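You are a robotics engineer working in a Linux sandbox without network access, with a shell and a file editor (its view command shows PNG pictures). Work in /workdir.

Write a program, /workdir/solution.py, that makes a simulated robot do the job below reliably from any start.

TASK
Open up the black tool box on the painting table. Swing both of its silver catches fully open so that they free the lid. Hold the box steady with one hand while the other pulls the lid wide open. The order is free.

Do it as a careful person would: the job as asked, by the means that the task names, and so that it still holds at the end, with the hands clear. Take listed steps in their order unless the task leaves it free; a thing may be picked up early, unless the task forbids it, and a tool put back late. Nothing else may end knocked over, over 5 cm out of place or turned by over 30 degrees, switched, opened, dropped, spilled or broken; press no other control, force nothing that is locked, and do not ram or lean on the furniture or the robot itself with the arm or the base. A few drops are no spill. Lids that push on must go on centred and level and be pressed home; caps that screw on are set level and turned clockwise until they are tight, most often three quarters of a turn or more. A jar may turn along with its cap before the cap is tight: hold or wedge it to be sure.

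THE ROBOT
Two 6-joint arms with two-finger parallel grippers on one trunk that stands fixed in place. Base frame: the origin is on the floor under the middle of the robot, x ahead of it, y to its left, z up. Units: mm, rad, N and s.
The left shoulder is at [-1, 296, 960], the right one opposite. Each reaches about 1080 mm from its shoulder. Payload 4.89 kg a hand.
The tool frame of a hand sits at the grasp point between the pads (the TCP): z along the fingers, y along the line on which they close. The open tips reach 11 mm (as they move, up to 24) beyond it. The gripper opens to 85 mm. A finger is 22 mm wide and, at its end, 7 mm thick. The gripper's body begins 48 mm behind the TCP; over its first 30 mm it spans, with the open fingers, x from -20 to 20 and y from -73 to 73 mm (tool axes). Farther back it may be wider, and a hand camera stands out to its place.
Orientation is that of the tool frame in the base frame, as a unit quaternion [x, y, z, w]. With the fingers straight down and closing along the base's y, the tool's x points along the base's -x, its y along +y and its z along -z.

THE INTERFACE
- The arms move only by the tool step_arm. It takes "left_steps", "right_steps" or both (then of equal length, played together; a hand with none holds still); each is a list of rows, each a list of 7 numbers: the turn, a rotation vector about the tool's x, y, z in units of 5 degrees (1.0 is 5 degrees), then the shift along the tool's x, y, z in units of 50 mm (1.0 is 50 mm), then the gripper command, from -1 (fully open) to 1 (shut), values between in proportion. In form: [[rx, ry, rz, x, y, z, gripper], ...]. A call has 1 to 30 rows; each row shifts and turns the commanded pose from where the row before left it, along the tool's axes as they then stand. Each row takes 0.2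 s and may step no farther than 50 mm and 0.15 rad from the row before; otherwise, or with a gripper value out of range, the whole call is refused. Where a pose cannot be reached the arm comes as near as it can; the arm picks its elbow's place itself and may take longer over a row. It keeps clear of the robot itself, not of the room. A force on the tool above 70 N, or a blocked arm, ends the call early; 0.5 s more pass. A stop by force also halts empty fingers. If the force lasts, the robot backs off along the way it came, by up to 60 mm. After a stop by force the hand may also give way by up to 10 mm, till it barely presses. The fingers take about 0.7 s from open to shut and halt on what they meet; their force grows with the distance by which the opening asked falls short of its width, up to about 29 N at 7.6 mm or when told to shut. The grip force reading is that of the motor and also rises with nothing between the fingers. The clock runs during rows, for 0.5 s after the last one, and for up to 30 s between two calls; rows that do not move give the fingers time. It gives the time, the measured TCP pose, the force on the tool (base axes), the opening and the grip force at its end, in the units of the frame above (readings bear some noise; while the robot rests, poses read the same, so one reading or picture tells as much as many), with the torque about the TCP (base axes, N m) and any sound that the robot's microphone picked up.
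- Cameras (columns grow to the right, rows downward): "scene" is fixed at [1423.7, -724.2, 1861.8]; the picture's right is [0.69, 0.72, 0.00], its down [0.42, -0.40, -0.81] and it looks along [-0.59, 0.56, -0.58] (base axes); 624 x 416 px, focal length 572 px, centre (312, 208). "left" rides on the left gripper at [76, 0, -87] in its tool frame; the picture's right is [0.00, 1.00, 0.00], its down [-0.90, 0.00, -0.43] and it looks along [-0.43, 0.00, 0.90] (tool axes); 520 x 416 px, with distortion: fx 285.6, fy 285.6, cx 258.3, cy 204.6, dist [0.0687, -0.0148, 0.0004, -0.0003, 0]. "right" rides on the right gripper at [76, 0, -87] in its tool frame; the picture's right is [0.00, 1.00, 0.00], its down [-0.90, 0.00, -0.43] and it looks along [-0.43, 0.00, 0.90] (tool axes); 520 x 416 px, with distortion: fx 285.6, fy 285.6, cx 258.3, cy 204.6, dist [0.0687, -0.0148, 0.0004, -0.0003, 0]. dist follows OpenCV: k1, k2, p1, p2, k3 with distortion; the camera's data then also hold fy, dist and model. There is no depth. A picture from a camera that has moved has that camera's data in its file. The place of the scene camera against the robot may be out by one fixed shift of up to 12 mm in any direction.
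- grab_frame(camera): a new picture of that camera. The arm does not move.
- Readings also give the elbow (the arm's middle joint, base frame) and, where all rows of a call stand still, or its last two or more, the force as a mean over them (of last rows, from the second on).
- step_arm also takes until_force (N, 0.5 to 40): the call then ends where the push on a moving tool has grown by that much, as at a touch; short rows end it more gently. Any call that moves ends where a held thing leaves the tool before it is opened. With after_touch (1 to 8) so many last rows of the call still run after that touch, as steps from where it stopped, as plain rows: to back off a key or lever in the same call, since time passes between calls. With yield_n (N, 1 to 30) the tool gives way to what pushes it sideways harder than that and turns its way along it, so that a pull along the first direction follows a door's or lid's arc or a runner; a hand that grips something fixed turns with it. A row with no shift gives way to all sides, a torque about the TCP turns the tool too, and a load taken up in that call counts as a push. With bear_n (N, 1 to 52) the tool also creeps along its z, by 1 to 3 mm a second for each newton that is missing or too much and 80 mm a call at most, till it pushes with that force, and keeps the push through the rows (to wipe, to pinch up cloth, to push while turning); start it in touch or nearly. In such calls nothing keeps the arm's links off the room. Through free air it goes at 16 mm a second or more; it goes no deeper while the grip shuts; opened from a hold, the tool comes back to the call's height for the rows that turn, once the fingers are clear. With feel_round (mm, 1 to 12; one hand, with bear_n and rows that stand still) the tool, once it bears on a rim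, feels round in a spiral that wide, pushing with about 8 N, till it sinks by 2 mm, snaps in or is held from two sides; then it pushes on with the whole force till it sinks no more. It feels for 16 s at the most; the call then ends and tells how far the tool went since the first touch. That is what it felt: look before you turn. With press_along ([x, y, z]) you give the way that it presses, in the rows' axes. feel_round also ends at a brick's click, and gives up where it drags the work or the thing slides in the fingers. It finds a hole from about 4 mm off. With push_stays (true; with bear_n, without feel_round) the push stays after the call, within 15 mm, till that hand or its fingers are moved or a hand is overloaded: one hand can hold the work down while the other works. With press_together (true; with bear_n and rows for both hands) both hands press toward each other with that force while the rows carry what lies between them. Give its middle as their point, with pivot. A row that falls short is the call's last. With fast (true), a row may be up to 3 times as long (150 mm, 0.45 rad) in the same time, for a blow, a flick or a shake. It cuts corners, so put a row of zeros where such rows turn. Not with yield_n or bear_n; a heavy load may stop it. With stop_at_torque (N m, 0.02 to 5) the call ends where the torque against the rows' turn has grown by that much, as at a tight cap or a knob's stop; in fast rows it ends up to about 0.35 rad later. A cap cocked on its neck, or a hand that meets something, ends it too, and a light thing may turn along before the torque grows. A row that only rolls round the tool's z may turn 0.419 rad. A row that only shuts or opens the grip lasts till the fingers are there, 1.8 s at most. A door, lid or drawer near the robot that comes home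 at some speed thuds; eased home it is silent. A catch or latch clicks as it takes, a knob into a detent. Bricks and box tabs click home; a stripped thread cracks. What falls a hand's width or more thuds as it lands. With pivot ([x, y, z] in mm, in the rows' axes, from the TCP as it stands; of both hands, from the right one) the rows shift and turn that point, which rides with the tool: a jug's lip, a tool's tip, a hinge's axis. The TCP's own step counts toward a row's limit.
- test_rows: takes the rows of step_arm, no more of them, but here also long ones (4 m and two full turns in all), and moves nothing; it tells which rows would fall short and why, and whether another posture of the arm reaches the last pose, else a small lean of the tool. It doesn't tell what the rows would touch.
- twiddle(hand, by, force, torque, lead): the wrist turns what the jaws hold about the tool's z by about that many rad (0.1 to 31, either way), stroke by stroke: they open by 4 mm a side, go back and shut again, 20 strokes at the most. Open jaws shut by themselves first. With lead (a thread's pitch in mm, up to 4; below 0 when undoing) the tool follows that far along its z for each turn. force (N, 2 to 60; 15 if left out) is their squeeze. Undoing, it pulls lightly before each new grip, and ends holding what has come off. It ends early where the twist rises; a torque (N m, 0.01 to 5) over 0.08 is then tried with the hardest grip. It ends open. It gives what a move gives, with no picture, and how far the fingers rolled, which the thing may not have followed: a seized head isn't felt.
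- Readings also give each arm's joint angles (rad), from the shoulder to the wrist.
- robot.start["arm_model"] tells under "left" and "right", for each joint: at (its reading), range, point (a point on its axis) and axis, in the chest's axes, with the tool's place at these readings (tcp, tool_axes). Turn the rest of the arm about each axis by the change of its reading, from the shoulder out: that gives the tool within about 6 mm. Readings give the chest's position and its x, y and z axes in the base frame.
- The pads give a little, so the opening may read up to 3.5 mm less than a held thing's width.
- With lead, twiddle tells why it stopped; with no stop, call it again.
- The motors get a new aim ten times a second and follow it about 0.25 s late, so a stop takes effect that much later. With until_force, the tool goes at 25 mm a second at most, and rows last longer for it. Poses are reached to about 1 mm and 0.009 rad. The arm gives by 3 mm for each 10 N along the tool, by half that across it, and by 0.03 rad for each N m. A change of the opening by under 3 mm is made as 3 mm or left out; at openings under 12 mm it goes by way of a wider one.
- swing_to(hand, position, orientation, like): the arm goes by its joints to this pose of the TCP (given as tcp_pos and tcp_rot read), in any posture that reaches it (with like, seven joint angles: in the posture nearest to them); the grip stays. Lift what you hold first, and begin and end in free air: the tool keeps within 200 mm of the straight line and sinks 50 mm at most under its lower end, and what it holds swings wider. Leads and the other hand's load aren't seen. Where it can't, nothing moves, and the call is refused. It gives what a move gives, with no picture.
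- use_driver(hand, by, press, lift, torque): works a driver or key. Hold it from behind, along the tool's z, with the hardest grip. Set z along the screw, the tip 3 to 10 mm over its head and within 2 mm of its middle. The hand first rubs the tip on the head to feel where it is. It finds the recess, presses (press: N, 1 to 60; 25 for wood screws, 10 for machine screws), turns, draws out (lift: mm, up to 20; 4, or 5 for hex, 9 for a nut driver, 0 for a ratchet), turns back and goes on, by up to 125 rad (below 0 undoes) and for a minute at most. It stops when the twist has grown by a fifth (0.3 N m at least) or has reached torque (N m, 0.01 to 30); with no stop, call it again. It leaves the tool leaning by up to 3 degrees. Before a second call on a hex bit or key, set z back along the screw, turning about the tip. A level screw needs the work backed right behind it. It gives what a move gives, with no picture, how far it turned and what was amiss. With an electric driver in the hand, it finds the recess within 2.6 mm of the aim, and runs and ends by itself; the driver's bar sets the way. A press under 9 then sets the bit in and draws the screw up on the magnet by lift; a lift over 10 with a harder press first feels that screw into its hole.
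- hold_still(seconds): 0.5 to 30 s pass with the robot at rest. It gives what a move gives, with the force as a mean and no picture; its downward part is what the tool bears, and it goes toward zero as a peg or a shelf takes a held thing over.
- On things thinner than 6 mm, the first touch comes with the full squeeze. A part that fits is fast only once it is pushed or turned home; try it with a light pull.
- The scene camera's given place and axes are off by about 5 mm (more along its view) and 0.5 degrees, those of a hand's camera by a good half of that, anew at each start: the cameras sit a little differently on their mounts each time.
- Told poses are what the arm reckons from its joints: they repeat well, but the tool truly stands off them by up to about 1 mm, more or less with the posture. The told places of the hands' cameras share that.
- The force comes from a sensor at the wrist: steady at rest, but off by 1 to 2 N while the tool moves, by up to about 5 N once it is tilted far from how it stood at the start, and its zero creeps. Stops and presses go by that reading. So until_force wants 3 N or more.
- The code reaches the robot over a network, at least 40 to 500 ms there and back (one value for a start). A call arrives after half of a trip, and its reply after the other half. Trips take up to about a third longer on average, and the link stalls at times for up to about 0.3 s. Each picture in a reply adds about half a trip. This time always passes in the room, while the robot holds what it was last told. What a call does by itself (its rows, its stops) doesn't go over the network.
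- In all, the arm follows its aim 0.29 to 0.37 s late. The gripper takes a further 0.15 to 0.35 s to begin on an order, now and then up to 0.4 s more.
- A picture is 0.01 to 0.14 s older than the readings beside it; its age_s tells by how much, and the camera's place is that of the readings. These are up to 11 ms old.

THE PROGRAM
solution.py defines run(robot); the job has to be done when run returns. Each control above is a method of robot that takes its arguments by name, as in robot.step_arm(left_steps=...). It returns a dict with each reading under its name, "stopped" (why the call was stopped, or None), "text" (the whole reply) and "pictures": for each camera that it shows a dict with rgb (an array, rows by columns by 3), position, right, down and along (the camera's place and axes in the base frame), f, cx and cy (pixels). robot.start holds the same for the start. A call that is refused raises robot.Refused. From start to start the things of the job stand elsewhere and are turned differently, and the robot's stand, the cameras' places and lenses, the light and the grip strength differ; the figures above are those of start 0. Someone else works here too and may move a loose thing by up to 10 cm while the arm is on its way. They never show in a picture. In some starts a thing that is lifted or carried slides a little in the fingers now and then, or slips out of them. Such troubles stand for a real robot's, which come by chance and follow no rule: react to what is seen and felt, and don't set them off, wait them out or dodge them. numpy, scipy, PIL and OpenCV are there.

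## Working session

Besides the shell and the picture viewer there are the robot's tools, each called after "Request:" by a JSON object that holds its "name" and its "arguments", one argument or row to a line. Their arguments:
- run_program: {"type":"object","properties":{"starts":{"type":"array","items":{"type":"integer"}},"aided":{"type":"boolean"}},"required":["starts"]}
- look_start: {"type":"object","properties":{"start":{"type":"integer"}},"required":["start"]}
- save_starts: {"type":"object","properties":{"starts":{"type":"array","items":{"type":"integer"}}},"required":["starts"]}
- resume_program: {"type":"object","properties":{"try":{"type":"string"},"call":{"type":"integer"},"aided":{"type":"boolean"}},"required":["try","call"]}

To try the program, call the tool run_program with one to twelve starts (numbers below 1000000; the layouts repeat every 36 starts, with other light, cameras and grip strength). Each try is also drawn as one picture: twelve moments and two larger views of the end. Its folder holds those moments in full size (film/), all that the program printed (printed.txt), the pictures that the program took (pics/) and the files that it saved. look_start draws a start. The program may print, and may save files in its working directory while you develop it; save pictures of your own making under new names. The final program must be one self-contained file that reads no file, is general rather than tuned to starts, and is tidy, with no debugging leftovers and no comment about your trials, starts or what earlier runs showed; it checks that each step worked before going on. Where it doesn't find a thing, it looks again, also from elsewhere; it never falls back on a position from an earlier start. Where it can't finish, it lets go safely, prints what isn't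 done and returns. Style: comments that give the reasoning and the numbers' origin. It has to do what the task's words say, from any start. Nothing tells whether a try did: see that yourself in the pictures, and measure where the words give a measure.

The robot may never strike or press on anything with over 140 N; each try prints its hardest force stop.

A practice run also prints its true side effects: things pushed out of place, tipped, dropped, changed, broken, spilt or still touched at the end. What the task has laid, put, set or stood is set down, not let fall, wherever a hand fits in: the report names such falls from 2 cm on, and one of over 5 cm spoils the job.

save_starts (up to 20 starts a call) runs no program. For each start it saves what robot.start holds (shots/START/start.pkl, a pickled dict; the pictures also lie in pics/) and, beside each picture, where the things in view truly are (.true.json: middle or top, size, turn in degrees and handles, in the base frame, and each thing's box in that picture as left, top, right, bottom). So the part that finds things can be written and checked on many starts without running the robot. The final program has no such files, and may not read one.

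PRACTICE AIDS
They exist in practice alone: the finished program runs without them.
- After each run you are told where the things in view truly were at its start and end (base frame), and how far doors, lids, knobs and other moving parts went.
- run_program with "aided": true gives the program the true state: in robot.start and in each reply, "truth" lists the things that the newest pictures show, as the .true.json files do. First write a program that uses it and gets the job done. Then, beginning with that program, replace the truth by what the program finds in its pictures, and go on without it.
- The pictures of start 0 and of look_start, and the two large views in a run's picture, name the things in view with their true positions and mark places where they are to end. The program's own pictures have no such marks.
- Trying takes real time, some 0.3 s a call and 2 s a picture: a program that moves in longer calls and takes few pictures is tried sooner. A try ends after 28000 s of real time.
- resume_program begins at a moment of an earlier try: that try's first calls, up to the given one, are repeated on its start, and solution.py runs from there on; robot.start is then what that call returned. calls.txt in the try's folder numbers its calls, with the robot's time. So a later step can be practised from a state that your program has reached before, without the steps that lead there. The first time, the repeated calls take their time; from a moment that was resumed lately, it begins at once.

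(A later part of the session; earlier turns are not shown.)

```bash
cd /workdir && cat src/d_arms.py src/f_job.py; cat dev/x_aided.py dev/x_eyes.py dev/x_dbg.py dev/build.py dev/util.py dev/cam.py dev/mont.py
```

```text
# --------------------------------------------------------------------------------------
# The robot's calls, in terms of poses in the base frame.
# --------------------------------------------------------------------------------------
class Setback(Exception):
    """A step didn't go as planned. The hands draw back, and the step is tried anew."""


class Arms:
    def __init__(self, robot):
        self.robot, self.reading = robot, robot.start
        self.opening = {hand: self.width(hand) for hand in HANDS}
        self.aim = {}

    def pose(self, hand):
        return pose(Rotation.from_quat(self.reading[hand + "_tcp_rot"]).as_matrix(), self.reading[hand + "_tcp_pos"])

    def joints(self, hand):
        return np.delete(self.reading[hand + "_joint angles"], 2)

    def force(self, hand):
        return np.array(self.reading[hand + "_contact_force"])

    def width(self, hand):
        return self.reading[hand + "_grip_width"]

    def balls(self, hand):
        return arm_balls(hand, self.joints(hand), self.width(hand))

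    def move(self, ways, step=40.0, loaded=False, **options):
        """Lead hands through their (pose, opening) lists together; tell whether they weren't stopped.

        Rows count from the commanded pose. That is the measured one unless the hand bears a load
        and has given way under it; then it is the aim of the move before.
        """
        at = {hand: self.aim[hand] if loaded else self.pose(hand) for hand in ways}
        rows = {hand: [] for hand in ways}
        for targets in zip(*ways.values()):
            legs = {hand: (Rotation.from_matrix(at[hand][:3, :3].T @ T[:3, :3]).as_rotvec(), T[:3, 3] - at[hand][:3, 3])
                    for hand, (T, _) in zip(ways, targets)}
            n = int(max(max(np.linalg.norm(turn) / 0.12, np.linalg.norm(shift) / step)
                        for turn, shift in legs.values())) + 1
            for hand, (T, opening) in zip(ways, targets):
                turn, shift = legs[hand]
                for i in range(n):
                    axes = at[hand][:3, :3] @ Rotation.from_rotvec(turn * i / n).as_matrix()
                    rows[hand].append([*(np.degrees(turn) / 5 / n).tolist(), *(axes.T @ shift / 50 / n).tolist(),
                                       float(np.clip(1 - opening / 42.5, -1, 1))])
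                at[hand], self.opening[hand] = T, opening
        self.aim.update(at)
        for i in range(0, max(map(len, rows.values())), 30):
            self.reading = self.robot.step_arm(**{hand + "_steps": r[i:i + 30] for hand, r in rows.items()}, **options)
            if self.reading["stopped"]:
                return False
        return True

    def go(self, hand, poses, opening=None, **options):
        opening = self.opening[hand] if opening is None else opening
        return self.move({hand: [(T, opening) for T in poses]}, **options)

    def grip(self, hand, opening, loaded=False):
        self.go(hand, [self.aim[hand] if loaded else self.pose(hand)] * 4, opening, loaded=loaded)

    def bear(self, hand, toward, newtons, then=(), **options):
        """Push with a set force, for two seconds on the spot and then through the given poses."""
        T = self.pose(hand)
        return self.go(hand, [T] * 10 + list(then), bear_n=float(newtons),
                       press_along=(T[:3, :3].T @ toward).tolist(), **options)

    def travel(self, hand, goal, opening, scene):
        """Go through free air to a posture."""
        widest = max(opening, self.width(hand))
        q = route(hand, self.joints(hand), goal, widest, scene, self.balls(OTHER[hand]))
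        if q is None:
            raise Setback(f"no free way for the {hand} arm")
        poses = skeleton(hand, np.vstack([q[2:-1:2], goal]))[0]
        if not self.go(hand, poses, opening, step=48) or np.abs(self.joints(hand) - goal).max() > 0.15:
            raise Setback(f"the {hand} arm didn't arrive")

    def park(self, scene):
        # The arm that is farther from its place may be in the other's way, so it goes first.
        for hand in sorted(HANDS, key=lambda h: -self.joints(h)[0]):
            if np.abs(self.joints(hand) - PARKED).max() > 0.05:
                self.travel(hand, PARKED, self.opening[hand], scene)


# --------------------------------------------------------------------------------------
# The job.
# --------------------------------------------------------------------------------------
def arc(first, last, step):
    """Angles from just after the first up to the last."""
    return np.linspace(first, last, int(abs(last - first) / step) + 2)[1:]


class Job:
    def __init__(self, robot):
        self.arms, self.planner = Arms(robot), Planner()
        self.eyes = Eyes(robot, self.arms)
        self.scene = self.eyes.scene
        # Where the box belongs. Till it has been touched, that is wherever it was last seen.
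        self.home, self.touched = None, False
        # What takes the hands off the box again, last entry first.
        self.exits = []

    def go(self, hand, poses, **options):
        """Move through poses that are given in the box's frame."""
        return self.arms.go(hand, [self.scene.box @ T for T in poses], **options)

    def approach(self, hand, target, what):
        """Go near the box, through what should be free air."""
        if not self.go(hand, [target], step=5, until_force=8.0):
            raise Setback(f"the {hand} hand met something on its way to {what}")

    def height_over(self, hand, target):
        return self.arms.pose(hand)[2, 3] - (self.scene.box @ target)[2, 3]

    def take_up(self, *options):
        """Bring the hands to where they wait, and see that the box is still where it was."""
        for option in options:
            self.arms.travel(option.hand, option.q[0], option.how.keys()[0].opening, self.scene)
        planned = self.scene.box
        self.eyes.check(HANDS)
        if corner_shift(planned, self.scene.box) > 10:
            raise Setback("the box isn't where it was")
        self.touched = True

    def draw_back(self):
        while self.exits:
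            self.exits.pop()()
        self.arms.park(self.scene)

    def slide_box(self, target):
        """Slide the shut box over the table by its handle."""
        option = target is not None and self.planner.slide(self.scene, target)
        if not option:
            raise Setback("the box is out of reach")
        hand, how = option.hand, option.how
        self.take_up(option)
        self.exits.append(lambda: self.let_go(hand, how.at(0, STAND_OFF), how.OPENING))
        self.take_handle(hand, how)
        start = self.scene.box
        turn = offset(start, target)[1]
        boxes = [shifted(start, s * (target - start)[:3, 3]) @ pose(spin(Z, s * turn)) for s in arc(0, 1, 0.1)]
        arrived = self.arms.go(hand, [box @ how.at(0) for box in boxes], step=8, loaded=True)
        self.eyes.expect(target if arrived else self.arms.pose(hand) @ np.linalg.inv(how.at(0)))
        self.draw_back()
        self.eyes.survey()

    def take_handle(self, hand, how):
        self.approach(hand, how.at(0, 3), "the handle")
        self.go(hand, [how.at(0)], step=2, loaded=True)
        self.arms.grip(hand, 0, loaded=True)
        if not 17 < self.arms.width(hand) < 27:
            raise Setback("the jaws missed the handle")

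    def let_go(self, hand, way_out, opening):
        self.arms.grip(hand, opening)
        self.go(hand, [way_out], step=10)

    def open_catch(self, index, attempt):
        plan = self.planner.catch(index, self.scene)
        if plan is None:
            self.slide_box(self.planner.place_for_catches(self.scene, self.planner.resting_place(self.home)))
            plan = self.planner.catch(index, self.scene)
            if plan is None:
                raise Setback("the catch is out of reach")
        hand, stroke, other, press = plan.worker.hand, plan.worker.how, plan.holder.hand, plan.holder.how
        self.take_up(plan.holder, plan.worker)

        self.exits.append(lambda: self.go(other, [press.at(STAND_OFF + 12)], step=15))
        self.approach(other, press.at(7), "the lid")
        self.arms.bear(other, -Z, 40, push_stays=True)
        self.note(other, "press", self.height_over(other, press.at(0)))
        if abs(self.height_over(other, press.at(0))) > 8:
            raise Setback("the holding hand didn't find the lid")
        self.eyes.check([hand])

        self.exits.append(lambda: self.go(hand, [stroke.behind(45, 90)], step=15))
        self.approach(hand, stroke.on_tab(0, 7), "the catch")
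        # The catch snaps off its keeper at about 12 N, and the pads' friction is 0.57.
        for newtons in (22, 34, 46)[min(attempt, 1):]:
            drag = [self.scene.box @ stroke.on_tab(a, 7) for a in arc(0, stroke.FREED, 3)]
            self.arms.bear(hand, -Z, newtons, then=drag)
            self.note(hand, "pop", self.height_over(hand, stroke.on_tab(stroke.FREED)))
            self.arms.go(hand, [shifted(self.arms.pose(hand), 35 * Z)], step=12)
            self.go(hand, [stroke.behind(37, 30)], step=12)
            # Only a freed catch leaves room for the fingertips behind it.
            if self.go(hand, [stroke.behind(37)], step=4, until_force=8.0):
                break
            self.go(hand, [stroke.behind(37, 35), stroke.on_tab(0, 25), stroke.on_tab(0, 7)], step=8)
        else:
            raise Setback("the catch didn't come off its keeper")
        self.go(hand, [stroke.behind(a) for a in arc(37, 62, 3)])
        self.arms.bear(hand, -Z, 16 + 8 * min(attempt, 2))
        # On the back of a catch that lies on its stop, the tips stand at 75 degrees.
        height = self.height_over(hand, stroke.behind(75))
        self.note(hand, "stop", height)
        self.go(hand, [stroke.behind(50, 5)], step=8)
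        self.scene.catches = tuple(CATCH_OPEN if i == index else a for i, a in enumerate(self.scene.catches))
        self.draw_back()
        if not -12 < height < 5:
            raise Setback("the catch's stop wasn't felt where it should be")

    def open_lid(self, attempt):
        shift, turn = offset(self.home, self.scene.box)
        plan = self.planner.lid(self.scene.box) if shift < 42 and abs(turn) < 25 else None
        if plan is None:
            self.slide_box(self.planner.resting_place(self.home))
            plan = self.planner.lid(self.scene.box)
            shift, turn = offset(self.home, self.scene.box)
            if plan is None or shift > 42 or abs(turn) > 25:
                raise Setback("the box doesn't stand where its lid can be opened")
        hand, lift, other, hold = plan.worker.hand, plan.worker.how, plan.holder.hand, plan.holder.how
        self.describe(plan)
        self.take_up(plan.holder, plan.worker)
        box, by_lip = self.scene.box, isinstance(lift, LipLift)

        if by_lip:
            def carrying(degrees, depth=lift.SEATED):
                return box @ lift.at(degrees, depth, lift.opening(degrees)), lift.opening(degrees)

            self.approach(hand, lift.at(0, -6, lift.opening(0), 6), "the lip")
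            self.go(hand, [lift.at(0, lift.SEATED, lift.opening(0), 6)], step=3)
        else:
            def carrying(degrees):
                return box @ lift.at(degrees), 0

            self.take_handle(hand, lift)
        self.note(hand, "engaged")

        # The box slides at about 3 N, so the brace leans on it by way, not by force.
        self.approach(other, hold.at_wall(-7), "the wall")
        self.note(other, "near")
        self.go(other, [hold.at_wall(1.5)], step=2)
        self.note(other, "brace")
        ajar = hold.ajar + 2
        angles = arc(0, ajar, 1.2)
        self.arms.move({hand: [carrying(a) for a in angles],
                        other: [(box @ hold.at_wall(1.5 + 2.5 * a / ajar), 0) for a in angles]}, loaded=True)
        self.note(hand, "ajar"); self.note(other, "ajar")
        self.go(other, [hold.at_wall(-12), hold.on_rim(6, -30), hold.on_rim(6)], step=8, loaded=True)
        self.arms.bear(other, -Z, 16, push_stays=True)
        self.note(other, "rim", self.height_over(other, hold.on_rim(0)))

        if by_lip:
            self.arms.move({hand: [carrying(ajar, lift.DEEP)]}, step=5, loaded=True)
            self.arms.move({hand: [carrying(a, lift.DEEP) for a in arc(ajar, lift.PINCH_AT, 2.5)]}, loaded=True)

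            def carrying(degrees):
                return box @ lift.at(degrees, lift.DEEP, lift.PINCHED), 0

            self.arms.move({hand: [carrying(lift.PINCH_AT)] * 5}, loaded=True)
        else:
            self.arms.move({hand: [carrying(a) for a in arc(ajar, 60, 2.5)]}, loaded=True)
        self.note(hand, "60")
        self.arms.move({hand: [carrying(a) for a in [*arc(60, 98, 2.5), *arc(98, LID_OPEN - 1, 1)]]}, loaded=True)
        self.note(hand, "104"); self.note(other, "104")
        last = lift.keys()[-1]
        self.let_go(hand, last.pose, last.opening)
        self.go(other, [hold.on_rim(18), hold.keys()[-1].pose], step=10)
        self.scene.lid = LID_OPEN
        self.draw_back()

    def persist(self, what, step, tries=4):
        for attempt in range(tries):
            try:
                if self.eyes.lost:
                    self.eyes.survey()
                if not self.touched:
                    self.home = self.scene.box
                step(attempt)
                return True
            except Setback as setback:
                print(f"{what}: {setback}")
                self.draw_back()
                self.eyes.lost = True
        return False


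def run(robot):
    job = Job(robot)
    job.arms.park(job.scene)
    for index in (0, 1):
        job.persist("catch", functools.partial(job.open_catch, index))
    job.persist("lid", job.open_lid)
    print(truth(robot))

np.set_printoptions(precision=1,suppress=True,linewidth=170)
def true_xyh(truth):
    T={t['name']:t for t in truth}
    b=T['tool box']; l=T['tool box lid']; a=np.radians(b['yaw']-90)
    c=np.array(b['centre'][:2],float)
    if 'right tool box catch' in T and 'left tool box catch' in T:
        r,le=np.array(T['right tool box catch']['pivot']),np.array(T['left tool box catch']['pivot']);d=r-le;e=(r+le)/2-l['pivot']
        a=np.angle(complex(d[0],d[1])*-1j+complex(e[0],e[1]));v=np.array([np.cos(a),np.sin(a)])
        c=(c+(r+le)[:2]-209*v+np.array(l['pivot'][:2])+106*v)/4
    return c[0],c[1],np.degrees(a)-90
def truth(robot,scene=None):
    t=robot.grab_frame(camera='scene')['truth']; T={x['name']:x for x in t}
    s=[T.get(n,{}).get('now') for n in ('left tool box catch','right tool box catch','tool box lid')]
    xyh=true_xyh(t)
    if scene: scene.box=box_frame(*xyh)
    return f"TRUE {np.array(xyh)} {s} tilt {T['tool box']['tilt']}"
def rep(arms,scene,h,tag):
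    Bi=np.linalg.inv(scene.box);L=arms.reading
    print(' ',h[0],tag,(Bi@arms.pose(h))[:3,3],'F',Bi[:3,:3]@arms.force(h),'w',L[h+'_grip_width'],[l[:70] for l in L['text'].split('\n') if not l.startswith(('left_','right_','chest','time')) and 'joints allow' not in l] or '')
PARK=np.array([-0.25,-0.15,1.05,0.9,1.571,0.0])

class Eyes:
    def __init__(self,robot,arms):
        self.robot=robot; self.scene=Scene(box_frame(*true_xyh(robot.start['truth']))); self.lost=False
    def check(self,cams): truth(self.robot,self.scene)
    def survey(self):
        a=self.scene.box; t=truth(self.robot,self.scene); self.lost=False; print('survey off by',np.array(offset(a,self.scene.box)),t)
    def expect(self,box): print('slide by',np.array(offset(self.scene.box,box))); self.scene.box=box

def _note(self,h,tag,val=None):
    Bi=np.linalg.inv(self.scene.box);L=self.arms.reading
    NOTES.append(f"{h[0]} {tag}{'' if val is None else ' %.1f'%val} F{np.round(Bi[:3,:3]@self.arms.force(h)).astype(int)} w{L[h+'_grip_width']:.0f}")
    if tag in('stop','104','rim'): print('; '.join(NOTES)); NOTES.clear()
NOTES=[]
def _describe(self,p):
    s=p.worker.how;r=p.holder.how
    print(f'lid {p.merit:.1f}',p.worker.hand,(s.yaw,s.dips,s.roll) if isinstance(s,LipLift) else s.grip[:3,2],'holder',r.spot[:2],r.axes[:,2],r.axes[:,0],round(r.ajar))
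Job.note=_note;Job.describe=_describe
_move=Arms.move
def move(self,*a,**k):
    r=_move(self,*a,**k)
    x=[l[:110] for l in self.reading['text'].split('\n') if not l.startswith(('left_','right_','chest','time')) and 'joints allow' not in l and 'click' not in l]
    if x: print('  !',self.reading['time_s'],x)
    return r
Arms.move=move
import sys
parts=sys.argv[1:]
open('/workdir/solution.py','w').write(''.join(open(f'/workdir/{"dev" if p.startswith("x") else "src"}/{p}.py').read() for p in parts))
import pickle,json,sys,time,glob
import numpy as np,cv2
np.set_printoptions(precision=1,suppress=True,linewidth=170)
def load(*parts):
    g=sys._getframe(1).f_globals
    for p in parts: exec(compile(open(f'/workdir/src/{p}.py').read(),p,'exec'),g)
def true_xyh(truth):
    T={t['name']:t for t in truth}
    b=T['tool box']; l=T['tool box lid']; a=np.radians(b['yaw']-90)
    c=np.array(b['centre'][:2],float)
    if 'right tool box catch' in T and 'left tool box catch' in T:
        r,le=np.array(T['right tool box catch']['pivot']),np.array(T['left tool box catch']['pivot']);d=r-le;e=(r+le)/2-l['pivot']
        a=np.angle(complex(d[0],d[1])*-1j+complex(e[0],e[1]));v=np.array([np.cos(a),np.sin(a)])
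        c=(c+(r+le)[:2]-209*v+np.array(l['pivot'][:2])+106*v)/4
    return c[0],c[1],np.degrees(a)-90
def layout(s): return true_xyh(json.load(open(f'/workdir/shots/{s}/pics/000_scene.true.json'))['things'])
def start(s): return pickle.load(open(f'/workdir/shots/{s}/start.pkl','rb'))
import numpy as np, cv2
def project(c,P):
    d=np.asarray(P,float)-c['position']; x=d@c['right'];y=d@c['down'];z=d@c['along']
    x=x/z;y=y/z
    if 'dist' in c:
        k1,k2,p1,p2,k3=c['dist']; r=x*x+y*y; k=1+k1*r+k2*r*r+k3*r**3
        x,y=x*k+2*p1*x*y+p2*(r+2*x*x),y*k+p1*(r+2*y*y)+2*p2*x*y
    return np.stack([c['f']*x+c['cx'],c.get('fy',c['f'])*y+c['cy']],-1)
def tf(T,P): return np.asarray(P,float)@T[:3,:3].T+T[:3,3]
def rect(c,B,ax,val,r0,r1,res,gam=0.6,grid=10):
    # orthographic view of plane coordinate[ax]=val in the box frame
    o=[i for i in range(3) if i!=ax]
    a=np.arange(r0[0],r0[1],1/res);b=np.arange(r1[1],r1[0],-1/res)
    P=np.zeros((len(b),len(a),3));P[...,ax]=val;P[...,o[0]]=a[None];P[...,o[1]]=b[:,None]
    uv=project(c,tf(B,P)).astype(np.float32)
    im=cv2.remap(c['rgb'],uv[...,0]-.5,uv[...,1]-.5,cv2.INTER_CUBIC)
    im=(255*(im/255.)**gam).astype(np.uint8)[...,::-1].copy();ov=im.copy()
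    for g in range(int(np.ceil(r0[0]/grid))*grid,r0[1],grid):
        x=int((g-r0[0])*res);cv2.line(ov,(x,0),(x,im.shape[0]),(0,255,0),1)
        if g%(2*grid)==0: cv2.putText(im,str(g),(x+2,12),0,.4,(0,0,255));cv2.putText(ov,str(g),(x+2,12),0,.4,(0,0,255))
    for g in range(int(np.ceil(r1[0]/grid))*grid,r1[1],grid):
        y=int((r1[1]-g)*res);cv2.line(ov,(0,y),(im.shape[1],y),(0,255,0),1)
        if g%(2*grid)==0: cv2.putText(im,str(g),(2,y-2),0,.4,(0,0,255));cv2.putText(ov,str(g),(2,y-2),0,.4,(0,0,255))
    return cv2.addWeighted(im,.75,ov,.25,0)
import sys,cv2,numpy as np
def mont(ims,out,cols=2,k=1,gam=0.6):
    ims=[cv2.resize((255*(im/255.)**gam).astype(np.uint8),None,fx=k,fy=k,interpolation=cv2.INTER_CUBIC) for im in ims]
    H=max(i.shape[0] for i in ims);W=max(i.shape[1] for i in ims)
    ims=[cv2.copyMakeBorder(i,0,H-i.shape[0],0,W-i.shape[1],0) for i in ims]
    while len(ims)%cols: ims.append(np.zeros_like(ims[0]))
    cv2.imwrite(out,np.vstack([np.hstack(ims[i:i+cols]) for i in range(0,len(ims),cols)]))
if __name__=='__main__':
    mont([cv2.imread(f) for f in sys.argv[4:]],'/workdir/pics/z.png',int(sys.argv[1]),float(sys.argv[2]),float(sys.argv[3]))
```

View /workdir/start0/pics/000_scene.png

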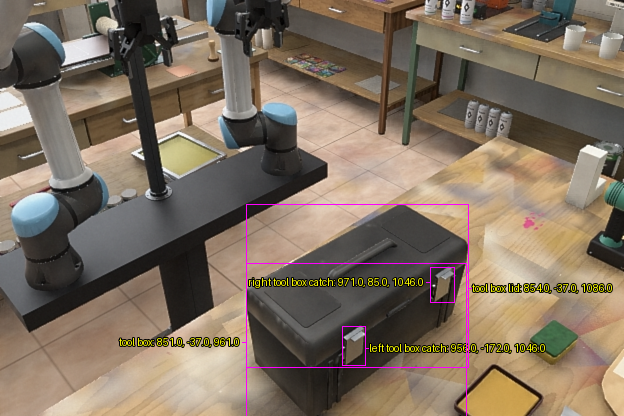

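```bash
cd /workdir && ls runs runs/018_start0 runs/018_start0/film; cat runs/018_start0/printed.txt; cat runs/018_start7/printed.txt; cat runs/018_start13/printed.txt
```

```text
runs:
002_start1
004_start28
005_start4
006_start28
007_start29
008_start29
009_start29
010_start29
011_start29
012_start29
013_start29
014_start12
015_start12
015_start27
015_start29
016_start29
017_start12
018_start0
018_start13
018_start7

runs/018_start0:
calls.txt
film
film.png
pics
printed.txt
solution.py

runs/018_start0/film:
00_0s.png
01_21s.png
02_43s.png
03_58s.png
04_84s.png
05_113s.png
06_147s.png
07_180s.png
08_209s.png
09_258s.png
10_304s.png
11_348s.png
slide by [140.  -0.]
survey off by [ 0.2 -0.1] TRUE [711.  -37.2 -93.4] [0.0, 0.0, -0.0] tilt 0
r press -0.0 F[ 0  1 38] w0; l pop -10.4 F[ 1 19  9] w0; l stop -2.7 F[-2  2 15] w0
  ! 136.8 ['stopped in row 6 (right hand): the force on the tool changed by as much as was asked; the commanded pose now l']
l press -1.7 F[ 0 -1 40] w0; r pop -63.0 F[ 1 10  3] w0; r pop -28.1 F[ 3 17 14] w0; r stop 6.8 F[ 2 -3 15] w0
catch: the catch's stop wasn't felt where it should be
survey off by [ 5.7 -1.3] TRUE [705.1 -37.2 -94.6] [70.0, 70.0, -0.0] tilt 0
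l press -2.0 F[ 1  3 39] w0; r pop -27.3 F[  7 -32  39] w0; r stop -1.4 F[ 1 -5 24] w0
slide by [144.7   1. ]
survey off by [ 0.8 -0.1] TRUE [850.8 -36.2 -93.4] [70.0, 70.0, -0.0] tilt 0
lid 3.6 left [ 0.9  0.  -0.5] holder [230.  72.] [-0.7  0.6 -0.3] [0.7 0.7 0. ] 19
l engaged F[ 0  3 -1] w22; r near F[ 2 -3 -1] w0; r brace F[ 3 -3 -1] w0; l ajar F[-2  2 -9] w22; r ajar F[ 6 -3  0] w0; r rim 5.9 F[ 4 -3 15] w0
l 60 F[-4  3 -5] w22; l 104 F[-1 -1 -2] w22
r 104 F[ 5  1 16] w0
TRUE [850.3 -35.6 -93.1] [70.0, 70.0, 105.0] tilt 0
r press -0.2 F[ 0  0 41] w0; l pop -2.9 F[ 0 17 15] w0; l stop -4.1 F[-2  1 15] w0
r press -0.7 F[ 2 -1 41] w0; l pop -5.5 F[ 0 17 11] w0; l stop -5.6 F[ 0 -3 16] w0
lid 5.2 right (25, (18, 0, 15), 0) holder [195. 100.] [-0.2 -0.9 -0.4] [-0.1 -0.4  0.9] 12
r engaged F[-2  4  1] w80; l near F[ 0  5 -1] w0; l brace F[0 5 1] w0; r ajar F[-1  3 -3] w80; l ajar F[ 0  6 -1] w0; l rim 1.3 F[ 1  2 15] w0
r 60 F[-3  3  1] w14; r 104 F[ 8 -1 14] w11
l 104 F[-4  0 16] w0
TRUE [895.9 -13.5  58.4] [70.0, 70.0, 105.0] tilt 0
r press -0.6 F[ 1  2 40] w0; l pop 1.5 F[ 6 18 14] w0; l stop -4.6 F[-2 -2 16] w0
slide by [34.8 12.8]
survey off by [ 0.7 -7. ] TRUE [782.8  18.3 -48.9] [0.0, 70.0, -0.0] tilt 0
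catch: the catch is out of reach
survey off by [0. 0.] TRUE [782.8  18.3 -48.9] [0.0, 70.0, -0.0] tilt 0
slide by [0.7 7. ]
survey off by [ 0.5 -6.9] TRUE [782.6  18.1 -48.9] [0.0, 70.0, -0.0] tilt 0
catch: the catch is out of reach
survey off by [0. 0.] TRUE [782.6  18.1 -48.9] [0.0, 70.0, -0.0] tilt 0
slide by [0.5 6.9]
survey off by [ 0.2 -6.9] TRUE [782.1  18.  -48.8] [0.0, 70.0, -0.0] tilt 0
catch: the catch is out of reach
survey off by [ 0. -0.] TRUE [782.1  18.  -48.8] [0.0, 70.0, -0.0] tilt 0
slide by [0.2 6.9]
survey off by [ 0.4 -6.3] TRUE [782.5  18.4 -48.3] [0.0, 70.0, -0.0] tilt 0
catch: the catch is out of reach
survey off by [ 0. -0.] TRUE [782.5  18.4 -48.3] [0.0, 70.0, -0.0] tilt 0
lid 5.4 right [ 0.8  0.  -0.6] holder [-230.   72.] [ 0.9  0.2 -0.3] [ 0.2 -1.   0. ] 14
r engaged F[-1 -2  2] w22; l near F[ 1  2 -1] w0; l brace F[ 1  2 -1] w0; r ajar F[ -1   1 -17] w22; l ajar F[ 1  2 -1] w0; l rim -6.5 F[-9  4 16] w0
  ! 204.3 ['stopped in row 7 (right hand): the held thing left the tool; the commanded pose is now the measured one']
r 60 F[-1  0  1] w0; r 104 F[0 2 1] w0
l 104 F[ 1  2 -1] w0
TRUE [765.8 -20.5 -56.5] [0.0, 70.0, -0.0] tilt 0
```

```bash
cd /workdir && for r in 006_start28 007_start29 008_start29 009_start29 010_start29 011_start29 012_start29; do echo "=== $r"; head -c 2500 runs/$r/printed.txt; done; ls dev pics
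```

```text
=== 006_start28
above [  0.3  59.7 330. ] F [ 0.9 -0.6 -0.5] w 0.0 36.7 None ["right joints allow a turn about the tool's z of: [2.967, -2.967]"]
touch [ -0.   60.4 243.8] F [0.4 0.3 1.5] w 0.0 35.2 stopped in row 2 (right hand): the force on the tool changed by as much as was asked; the commanded pose now lies on the row's line, as far along as the tool got ["right joints allow a turn about the tool's z of: [2.967, -2.967]", "stopped in row 2 (right hand): the force on the tool changed by as much as was asked; the commanded pose now lies on the row's line, as far along as the tool got"]
touch [ -0.2  11.2 262.9] F [0.2 0.1 0.3] w 0.0 36.0 stopped in row 1 (right hand): the force on the tool changed by as much as was asked; the commanded pose now lies on the row's line, as far along as the tool got ["right joints allow a turn about the tool's z of: [2.967, -2.967]", "stopped in row 1 (right hand): the force on the tool changed by as much as was asked; the commanded pose now lies on the row's line, as far along as the tool got"]
touch [-128.6  115.7  217.3] F [0.2 0.5 1.7] w 0.0 34.5 stopped in row 3 (right hand): the force on the tool changed by as much as was asked; the commanded pose now lies on the row's line, as far along as the tool got ["right joints allow a turn about the tool's z of: [3.142, -2.793]", "stopped in row 3 (right hand): the force on the tool changed by as much as was asked; the commanded pose now lies on the row's line, as far along as the tool got"]
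down [-128.9  115.3  197.7] F [0.2 0.1 0.5] w 64.0 0.0 None ["right joints allow a turn about the tool's z of: [3.142, -2.793]"]
grip [-128.7  115.5  197.7] F [ 1.4 -2.6  0.7] w 44.0 44.2 None ["right joints allow a turn about the tool's z of: [3.142, -2.793]"]
2 [-128.8  118.4  197.5] F [ 1.1 -3.9  0.8] w 44.0 44.7 None ["right joints allow a turn about the tool's z of: [3.142, -2.793]"]
4 [-129.2  120.4  197.5] F [ 1.8 -4.9 -0.1] w 44.0 44.6 None ["right joints allow a turn about the tool's z of: [3.142, -2.793]"]
6 [-129.4  123.4  197.5] F [ 2.2 -5.7  1.4] w 44.0 45.2 None ["right joints allow a turn about the tool's z of: [3.142, -2.793]"]
{'left  catch': 0.0, 'right  catch': 0.1, '': ([823.0, -170.0, 962.0], -85.0, 0), 'lid': -0.0, 'primer dish': ([970.0, -510.0, 889.0], 90.0, 0)}
8 [-129.   125.5  196.9] F [ 2.1 -5.4  6.2] w 44.0 45.2 None ["right joints allow a turn about the tool's z of: [3.142, -2.793]"]
10 [-129.2  126.9  196.7] F [ 1.8 -8.   9. ] w 44.0 44.9 None ["right joints allow a turn abo=== 007_start29
l touch [ 60. -40. 243.] F [-0.7  2.5  2.2] M [-30.  -7.  32.] w 0.0 32.1 ["stopped in row 1 (left hand): the force on the tool changed by as much as was asked; the commanded pose now lies on the row's line, as far along as th"]
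l press [ 60.1 -39.8 241.7] F [-0.2  0.2 11.3] M [-31.  19.  24.] w 0.0 32.5 
l press [ 60.2 -39.8 241.6] F [ 0.   1.6 17.7] M [-27.  31.  26.] w 0.0 32.2 
r down [-128.9  115.1  198.5] F [ 0.3 -0.2  0.6] M [3. 2. 0.] w 64.3 0.1 
r grip [-129.4  115.1  198.6] F [ 2.  -2.3  2.4] M [ -0.  92. -11.] w 43.9 39.8 
r 2 [-129.3  116.   198.4] F [-1. -6.  5.] M [ -0.  12. -12.] w 43.9 39.9 
r 4 [-128.7  118.5  198.2] F [ 1.5 -8.1  1.7] M [  2.  -3. -12.] w 43.9 39.8 
r 6 [-128.3  120.1  198. ] F [  0.6 -10.    1.6] M [ -3. -51.  14.] w 43.9 39.8 
l  [ 60.  -38.4 241.4] F [-0.   7.5 18.2] M [-18.  23.  20.] w 0.0 31.4 
{'left  catch': 0.0, 'right  catch': 0.2, '': ([802.0, -66.0, 962.0], -101.0, 0), 'lid': -0.0}
r 8 [-128.1  122.3  197.9] F [  1.1 -11.2   3.4] M [ -6. -14.  -6.] w 43.9 39.8 
r 10 [-127.9  126.8  196.8] F [ 4.1 -3.8  3.8] M [ -9.  67. -30.] w 43.9 40.2 
r 14 [-127.9  131.9  195.3] F [ 3.1 -3.8  3.3] M [-9. 17. 11.] w 43.9 39.4 
l  [ 59.9 -37.7 241.6] F [-0.4  6.9 17.9] M [-18.  23.  21.] w 0.0 32.4 
{'left  catch': 0.0, 'right  catch': 9.0, '': ([801.0, -66.0, 962.0], -101.0, 0), 'lid': -0.0}
r 18 [-127.9  136.6  193.4] F [ 1.7 -1.7  3.3] M [-10. -70.  32.] w 43.9 39.6 
r 22 [-127.6  141.2  191.1] F [1.5 0.7 5.2] M [ -1. -29.  -8.] w 43.9 39.1 
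r 26 [-127.7  145.7  188.5] F [ 3.2 -0.   5. ] M [ -2.  27. -40.] w 43.9 39.7 
r 30 [-127.7  150.1  185.6] F [3.  1.2 6.8] M [ -5.  20. -51.] w 43.9 39.9 
l  [ 59.9 -37.8 241.6] F [-0.8  5.4 17.3] M [-24.  25.  23.] w 0.0 32.5 
{'left  catch': 0.0, 'right  catch': 26.3, '': ([801.0, -66.0, 962.0], -101.0, 0), 'lid': -0.0}
r 40 [-128.   159.1  177.6] F [-0.1  2.7  7.1] M [ -1.   7. -22.] w 43.9 39.9 
r 50 [-127.8  166.8  167.4] F [1.2 2.6 6.4] M [-20.  30. -32.] w 43.9 39.3 
r 60 [-127.9  172.9  155.6] F [-1.3  4.4  6. ] M [-2. -4. 11.] w 43.9 39.8 
l  [ 59.7 -38.  241.6] F [-0.5  5.1 17.6] M [-23.  21.  25.] w 0.0 32.1 
{'left  catch': 0.0, 'right  catch': 58.1, '': ([802.0, -66.0, 962.0], -101.0, 0), 'lid': -0.0}
r 65 [-127.8  175.1  149.4] F [1.4 5.7 5.3] M [ -9.  24. -48.] w 43.9 39.8 
r 70 [-128.1  176.5  143.1] F [-0.7  5.2  4.6] M [ 0. -8.  5.] w 43.9 39.5 
l  [ 59.7 -38.2 241.6] F [-0.6  4.8 17.8] M [-25.  24.  26.] w 0.0 32.3 
{'left  catch': 0.0, 'right  catch': 69.1, '': ([8=== 008_start29
r touch [-120.7  -20.5  245.4] F [-0.6 -0.4  1.8] M [ 4. -2.  2.] w 0.0 30.6 ["stopped in row 1 (right hand): the force on the tool changed by as much as was asked; the commanded pose now lies on the row's line, as far along as t"]
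r press [-120.8  -19.9  243.9] F [ 0.4 -2.7 33.2] M [  1. -27.  -1.] w 0.0 30.4 
l down [129.3 115.5 197.8] F [ 0.4 -0.2 -0.2] M [5. 3. 1.] w 63.6 0.0 
l grip [128.9 115.3 197.3] F [-1.1  1.3  0.6] M [  5. -27.  -9.] w 43.9 39.8 
l  [128.3 176.1 139.8] F [-2.2  5.  10.2] M [-18.   9. -55.] w 43.9 40.2 
{'left  catch': 70.0, 'right  catch': 70.0, '': ([801.0, -66.0, 962.0], -100.0, 0), 'lid': -0.0}
[[  0.2  -1.    0.  801. ]
 [  1.    0.2   0.  -66. ]
 [ -0.    0.    1.  880. ]
 [  0.    0.    0.    1. ]]
l wall [ 60.  128.4 150.5] F [ 0.8  1.9 -1.4] M [-26.   6.  -4.] w 0.0 32.0 ["stopped in row 1 (left hand): the force on the tool changed by as much as was asked; the commanded pose now lies on the row's line, as far along as th"]
l wall [ 59.6 124.8 100.2] F [-0.   1.3 -1.2] M [-18.   2.   6.] w 0.0 32.3 ["stopped in row 1 (left hand): the force on the tool changed by as much as was asked; the commanded pose now lies on the row's line, as far along as th"]
l wall [ -0.7 127.7 181.6] F [ 0.8  2.1 -1.7] M [-29.   8.  -4.] w 0.0 32.2 ["stopped in row 1 (left hand): the force on the tool changed by as much as was asked; the commanded pose now lies on the row's line, as far along as th"]
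l wall [178.1 114.5  89.7] F [ 0.6  1.7 -1. ] M [-18.   3.  -1.] w 0.0 32.1 ["stopped in row 1 (left hand): the force on the tool changed by as much as was asked; the commanded pose now lies on the row's line, as far along as th"]
l wall [200.6 106.8  89.4] F [ 1.1  2.3 -0.7] M [-19.   9.  -8.] w 0.0 32.1 ["stopped in row 1 (left hand): the force on the tool changed by as much as was asked; the commanded pose now lies on the row's line, as far along as th"]
{'left  catch': 66.5, 'right  catch': 70.0, '': ([818.0, -71.0, 962.0], -102.0, 0), 'lid': -0.0}
=== 009_start29
l at catch [129.8 124.5 136.7] F [-0.1  3.4 -0.8] M [-32.   0.   8.] w 63.6 0.0 
l grip [128.9 125.2 137.2] F [-1.8  5.9  0.6] M [-24.   6.  -9.] w 54.5 35.4 
[0.1 0.6 0.8 1.6 0.9 1.9] [ 0.1  0.6  0.8  1.6  0.9 -1.3]
r at handle [-30.7  -0.1 249.7] F [ 0.1 -0.8  0.9] M [10. 11.  3.] w 51.1 0.1 
r grip [-30.7  -0.3 249.9] F [-0.5 -1.3  1.6] M [22. 34. 22.] w 22.1 40.0 
r 1 [-30.6  -1.8 251. ] F [-1.4  2.5 -2. ] M [-17.  -0.   9.] w 22.1 40.1 
l       [129.7 124.8 137.3] F [-0.9  4.4  3. ] M [-29.  -5.  -4.] w 54.5 34.9 
r 2 [-30.3  -3.5 252.8] F [-0.8  2.8 -0.9] M [-23.  17. -18.] w 22.1 40.0 
l       [129.8 124.7 137.4] F [-0.4  2.8  2.6] M [-28. -10.  -6.] w 54.0 34.0 
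r 3 [-30.2  -5.  254.5] F [-0.3  0.7 -2.6] M [-23.   8.   2.] w 22.1 40.4 
l       [129.9 124.6 137.4] F [-0.5  2.9  2.5] M [-20.  -2.  -5.] w 54.0 33.6 
r 4 [-30.3  -6.8 256.7] F [-0.8  2.3 -1.7] M [-5. 13. -7.] w 22.1 40.2 
l       [129.9 124.8 137.5] F [0.1 5.  2.2] M [-35.   2.  -8.] w 54.0 33.2 
r 6 [-30.2  -9.9 260.1] F [-0.1  0.9 -2.9] M [-8. 17.  1.] w 22.1 39.8 
l       [129.9 124.8 137.6] F [-0.2  4.6  2.4] M [-44.   0.  -1.] w 53.5 33.5 
{'left  catch': 70.0, 'right  catch': 70.0, '': ([802.0, -66.0, 962.0], -101.0, 0), 'lid': 5.6}
r 8 [-30.2 -13.2 262.9] F [-0.2  1.1 -3.3] M [-9. 23.  3.] w 22.1 39.7 
l       [129.9 124.8 137.6] F [-1.2  4.2  2.8] M [-42. -36.  40.] w 53.5 32.4 
r 10 [-30.3 -16.9 266.6] F [-1.3  2.4 -2.1] M [-12.  27.  -8.] w 22.1 39.7 
l       [129.9 124.8 137.6] F [-0.   4.6  2. ] M [-47.  -0.   6.] w 53.5 32.5 
r 14 [-30.4 -24.3 272.2] F [-1.9  3.5 -2.4] M [ 3. 12. -1.] w 22.1 39.7 
l       [129.9 124.5 137.6] F [1.8 2.4 4.5] M [-56.  20. -40.] w 53.5 32.2 
{'left  catch': 69.9, 'right  catch': 70.0, '': ([803.0, -66.0, 962.0], -101.0, 0), 'lid': 13.5}
r 18 [-30.5 -31.6 277.7] F [-0.7  1.7 -1.5] M [-20.  38.   9.] w 22.1 40.0 
l       [129.8 124.2 137.7] F [0.3 2.9 3.2] M [-32.  33. -52.] w 53.5 31.6 
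r 22 [-30.4 -35.  279. ] F [-0.9  1.5 -2.8] M [-20.  23. -22.] w 22.1 39.6 ['right hand out of reach, approached as far as the arm can: row 1 (row 1: joint 3 at its end (1 is at the shoulder); short by 7.0 mm and 0.052 rad)']
l       [129.9 123.9 137.7] F [0.4 1.1 2.6] M [-49.  27. -55.] w 53.3 31.6 ['right hand out of reach, approached as far as the arm can: row 1 (row 1: joint 3 at its end (1 is at the shoulder); short by 7.0 mm and 0.052 rad)']
r 26 [-30.3 -35.2 279.2] F [-0.5 -0.3 -3.5] M [-26.   9.  23.] w 22.1 39.7 ['right hand out of reach, approached as === 010_start29
r  [-31.8 -32.2 279.8] F [ 0.3 -0.1  1.1] M [-2. 15. -3.] w 51.6 0.0 ['heard: click']
{'left  catch': 70.0, 'right  catch': 70.0, '': ([803.0, -66.0, 962.0], -101.0, 0), 'lid': -0.0}
r  [-50.5 -27.4 301. ] F [ 0.2 -0.4  0.8] M [ 1.  9. -2.] w 51.6 0.0 ['right hand out of reach, approached as far as the arm can: row 1 (row 1: joint 3 at its end (1 is at the shoulder); short by 10.0 mm and 0.0 rad)']
{'left  catch': 69.9, 'right  catch': 70.0, '': ([803.0, -66.0, 962.0], -101.0, 0), 'lid': -0.0}
{'left  catch': 70.0, 'right  catch': 70.0, '': ([803.0, -66.0, 962.0], -101.0, 0), 'lid': -0.0}
{'left  catch': 70.0, 'right  catch': 70.0, '': ([804.0, -66.0, 962.0], -101.0, 0), 'lid': -0.0}
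r  [-50.4 123.3 195.2] F [-0.4 -0.1  0.3] M [9. 3. 7.] w 0.0 28.3 ["stopped in row 2 (right hand): the force on the tool changed by as much as was asked; the commanded pose now lies on the row's line, as far along as t"]
r 20 [-48.4  99.9 226.1] F [ 3.   9.5 -0.6] M [19. -5. 17.] w 0.0 28.7 
{'left  catch': 70.0, 'right  catch': 70.0, '': ([819.0, -59.0, 962.0], -96.0, 0), 'lid': 8.1}
r 25 [-48.1  94.5 244.7] F [ 3.2 11.4  0.5] M [15. -7. 17.] w 0.0 28.7 
r 30 [-47.8  87.5 262.4] F [ 2.9 14.   3.1] M [15. -3. 16.] w 0.0 29.5 
r 35 [-47.2  78.6 279.5] F [ 5.6 15.1  5.7] M [ 18. -10.  24.] w 0.0 29.7 
r 40 [-46.7  68.8 295.6] F [ 6.3 15.   7.2] M [ 11. -10.  23.] w 0.0 29.8 
{'left  catch': 69.9, 'right  catch': 70.0, '': ([821.0, -59.0, 962.0], -96.0, 0), 'lid': 28.9}
r 45 [-46.2  58.1 310.3] F [ 7.7 16.4  9.8] M [  5. -12.  29.] w 0.0 30.5 
r 50 [-45.7  44.9 325.1] F [ 8.8 15.2 11.2] M [ -6. -14.  29.] w 0.0 29.9 
r 55 [-46.8  31.2 338.4] F [ 9.1 14.1 13.1] M [ -4. -14.  28.] w 0.0 30.3 
r 60 [-45.4  16.2 350.2] F [10.1 13.9 15.3] M [-15. -15.  30.] w 0.0 30.0 
{'left  catch': 70.0, 'right  catch': 70.0, '': ([821.0, -59.0, 962.0], -96.0, 0), 'lid': 49.7}
r 65 [-45.3   0.6 360.3] F [11.  13.1 18.2] M [-19. -16.  35.] w 0.0 30.0 
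r 70 [-45.8 -16.4 369.1] F [11.8 11.2 20.4] M [-24. -20.  41.] w 0.0 29.0 
r 75 [-45.7 -33.9 376.3] F [11.7  9.3 21.5] M [-29. -18.  36.] w 0.0 29.8 
r 80 [-45.  -51.9 382. ] F [12.1  7.  21.8] M [-30. -17.  35.] w 0.0 29.7 
{'left  catch': 69.9, 'right  catch': 70.0, '': ([821.0, -59.0, 962.0], -96.0, 0), 'lid': 70.4}
r 85 [-45.6 -70.6 386. ] F [13.9  5.3 24. ] M [-44. -19.  30.] w 0.0 30.2 
r 90 [-44.7 -89.4 388.3] F [13.7  2.8 25.8] M [-47. -23.  51.] w 0.0 29.9 
r 95 [ -47.3 -108.9  388.5] F [10.  -1.2 25.5] M [-44. -13.  30.] w 0.0 30.1 
{'left  c=== 011_start29
r touch [-40.2  40.1 245.3] F [-0.6 -1.   1.9] M [ 9. -0.  5.] w 0.0 30.6 ['stopped in row 1 (right hand): the force on the tool changed']
r press [-40.8  41.1 243.9] F [-0.3 -3.6 40. ] M [  4. -38.   2.] w 0.0 29.9 
tip [  0.  -26.1   3.6]
l wall [205.3 126.3  79.4] F [ 1.1  2.9 -0.7] M [-15.   6. -10.] w 0.0 32.2 ['stopped in row 1 (left hand): the force on the tool changed ']
l wall [177.7 123.4  79.9] F [ 0.4  2.7 -0.8] M [-14.   2.  -1.] w 0.0 32.4 ['stopped in row 1 (left hand): the force on the tool changed ']
l wall [153.8 119.1  81. ] F [ 0.6  3.5 -1. ] M [-20.   3.  -1.] w 0.0 32.3 ['stopped in row 1 (left hand): the force on the tool changed ']
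l wall [120.  116.4  79.4] F [ 1.2  2.6 -0.9] M [-16.   5. -10.] w 0.0 32.4 ['stopped in row 1 (left hand): the force on the tool changed ']
l wall [ 60.1 112.2  80.4] F [ 1.3  2.6 -0.7] M [-11.   7. -12.] w 0.0 31.8 ['stopped in row 1 (left hand): the force on the tool changed ']
l wall [ 60.4 110.7 148.9] F [ 0.6  3.1 -1. ] M [-17.   3.  -1.] w 0.0 32.4 ['stopped in row 1 (left hand): the force on the tool changed ']
l wall [ 60.4 101.3 185.4] F [ 1.   3.8 -1. ] M [-22.   6.  -9.] w 0.0 32.2 ['stopped in row 2 (left hand): the force on the tool changed ']
l wall [ 14.7 110.1 174.6] F [ 0.7  2.6 -0.8] M [-13.   4.  -5.] w 0.0 32.7 ['stopped in row 2 (left hand): the force on the tool changed ']
l wall [ 59.9  99.4 210.3] F [ 0.9  3.3 -1.5] M [-24.   6.  -6.] w 0.0 32.9 
l wall [128.9  99.8 189.4] F [ 1.2  3.  -0.6] M [-13.   7. -11.] w 0.0 32.2 
{'left  catch': 70.0, 'right  catch': 70.0, '': ([827.0, -74.0, 962.0], -104.0, 0), 'lid': -0.0}
l corner [207.8  78.4 111.6] F [ 0.6  3.6 -0.5] M [-20.  14.  32.] w 85.2 0.0 ['stopped in row 2 (left hand): the force on the tool changed ']
l  [211.4  82.1 113. ] F [0.3 2.8 0.2] M [-8.  6. 27.] w 85.2 0.1 
l grip [212.3  82.1 113.5] F [2.5 6.5 1. ] M [-15.   5.  42.] w 0.0 32.4 
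l grip [212.3  82.1 113.5] F [2.5 6.4 0.9] M [-16.   7.  41.] w 0.0 32.3 
r  [-41.1  40.1 245.6] F [ 0.2 -0.7  1. ] M [14. 11.  2.] w 0.0 31.0 
l pull [214.   84.  114.6] F [0.  3.9 0.2] M [-13.   5.  39.] w 0.0 32.4 
l pull [215.9  85.8 115.2] F [-0.2  3.3 -0.1] M [-16.   7.  36.] w 0.0 32.5 
l pull [217.8  88.1 116.4] F [-0.2  3.7 -0.5] M [-20.  10.  39.] w 0.0 32.1 
l pull [219.8  89.7 117.5] F [-0.2  3.4 -0.2] M [-15.   7.  37.] w 0.0 32.2 
l pull [221.8  91.9 118.5] F [0.1 3.4 0. ] M [-14.   8.  35.] w 0.0 32.0 
{'left  catch': 70.0, 'right  catch': 70.0, '': ([824.0, -98.0, 962.0], -=== 012_start29
r touch [ 39.8  50.4 245.4] F [-0.4 -0.5  2.4] M [8. 5. 1.] w 0.0 30.6 ['stopped in row 1 (right hand): the force on the tool changed']
r press [ 39.1  51.2 243.7] F [ 1.6 -1.8 40.2] M [  9. -32.   0.] w 0.0 30.3 
: [[1.0, 0.0, 0.0009], [0.0, 1.0, 0.0], [-0.0009, 0.0, 1.0]]
tip [  0.  -26.1   3.6]
l wall [205.1 127.   79.5] F [ 0.8  2.9 -0.8] M [-16.   4.  -5.] w 0.0 32.4 ['stopped in row 1 (left hand): the force on the tool changed ']
r  [ 38.9  50.5 243.9] F [-1.  -5.2 38.7] M [  3. -30.   2.] w 0.0 30.1 
l wall [177.1 125.   79.1] F [ 1.1  3.3 -1.2] M [-21.   6.  -9.] w 0.0 32.8 ['stopped in row 1 (left hand): the force on the tool changed ']
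r  [ 38.8  50.1 243.9] F [-0.6 -5.8 38.5] M [  3. -28.   1.] w 0.0 30.7 
l wall [153.5 124.2  79.8] F [ 1.   3.5 -2. ] M [-33.   5.  -6.] w 0.0 32.1 ['stopped in row 1 (left hand): the force on the tool changed ']
r  [ 38.6  49.5 243.7] F [-0.7 -6.7 37.9] M [ -5. -31.  -3.] w 0.0 30.6 
l wall [120.6 123.9  79.5] F [ 1.3  5.  -1.6] M [-11.   6.  -9.] w 0.0 32.4 ['stopped in row 1 (left hand): the force on the tool changed ']
r  [ 38.5  49.4 243.7] F [ 0.2 -7.4 37.8] M [-11. -33.  -6.] w 0.0 30.1 
l wall [ 59.7 124.2  79.2] F [ 1.3  5.1 -1.9] M [-15.   6.  -5.] w 0.0 32.6 ['stopped in row 1 (left hand): the force on the tool changed ']
l wall [ 59.3 126.6 149.6] F [ 0.9  4.2 -0.8] M [-17.   3.  -5.] w 0.0 33.0 ['stopped in row 2 (left hand): the force on the tool changed ']
l wall [ 59.6 124.5 185.1] F [ 1.2  4.6 -1.1] M [-19.   7.  -7.] w 0.0 29.5 ['stopped in row 1 (left hand): the force on the tool changed ']
l wall [ 14.5 132.4 174.9] F [1.6 5.  0.4] M [-15.   5.  -9.] w 0.0 29.9 ['stopped in row 1 (left hand): the force on the tool changed ']
l wall [ 59.4 121.5 210. ] F [ 1.1  5.2 -1.3] M [-33.   5.  -1.] w 0.0 29.6 ['stopped in row 1 (left hand): the force on the tool changed ']
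l wall [129.1 129.6 189.3] F [ 1.3  4.3 -0.1] M [-20.   5.  -6.] w 0.0 31.5 ['stopped in row 2 (left hand): the force on the tool changed ']
{'left  catch': 70.0, 'right  catch': 70.0, '': ([803.0, -67.0, 962.0], -101.0, 0), 'lid': -0.0}
l corner [207.1  76.6 110.2] F [ 1.1  5.9 -1.4] M [-19.   6.  34.] w 85.2 0.3 ['stopped in row 2 (left hand): the force on the tool changed ']
l  [211.   79.8 112.3] F [0.3 3.6 0.7] M [-8.  1. 35.] w 85.2 0.0 
l grip [214.2  83.3 112.2] F [10.  16.3  0.7] M [-20.  -4.  34.] w 73.7 38.7 
l grip [214.2  83.3 112.2] F [ 9.9 16.5  0.9] M [-20.  -8.  31.] w 73.7 38.4 
r  [ 38.2  49.  243.7] F [-1.1 -8.2 39.dev:
base.py
build.py
cam.py
e1.py
kin.py
mont.py
reach.py
t.py
util.py
why.py
x_aided.py
x_catch.py
x_dbg.py
x_eyes.py
x_lid.py

pics:
m_left_0.png
m_left_1.png
m_left_2.png
m_right_0.png
m_right_1.png
m_right_2.png
m_scene_0.png
m_scene_1.png
m_scene_2.png
z.png
z2.png
```

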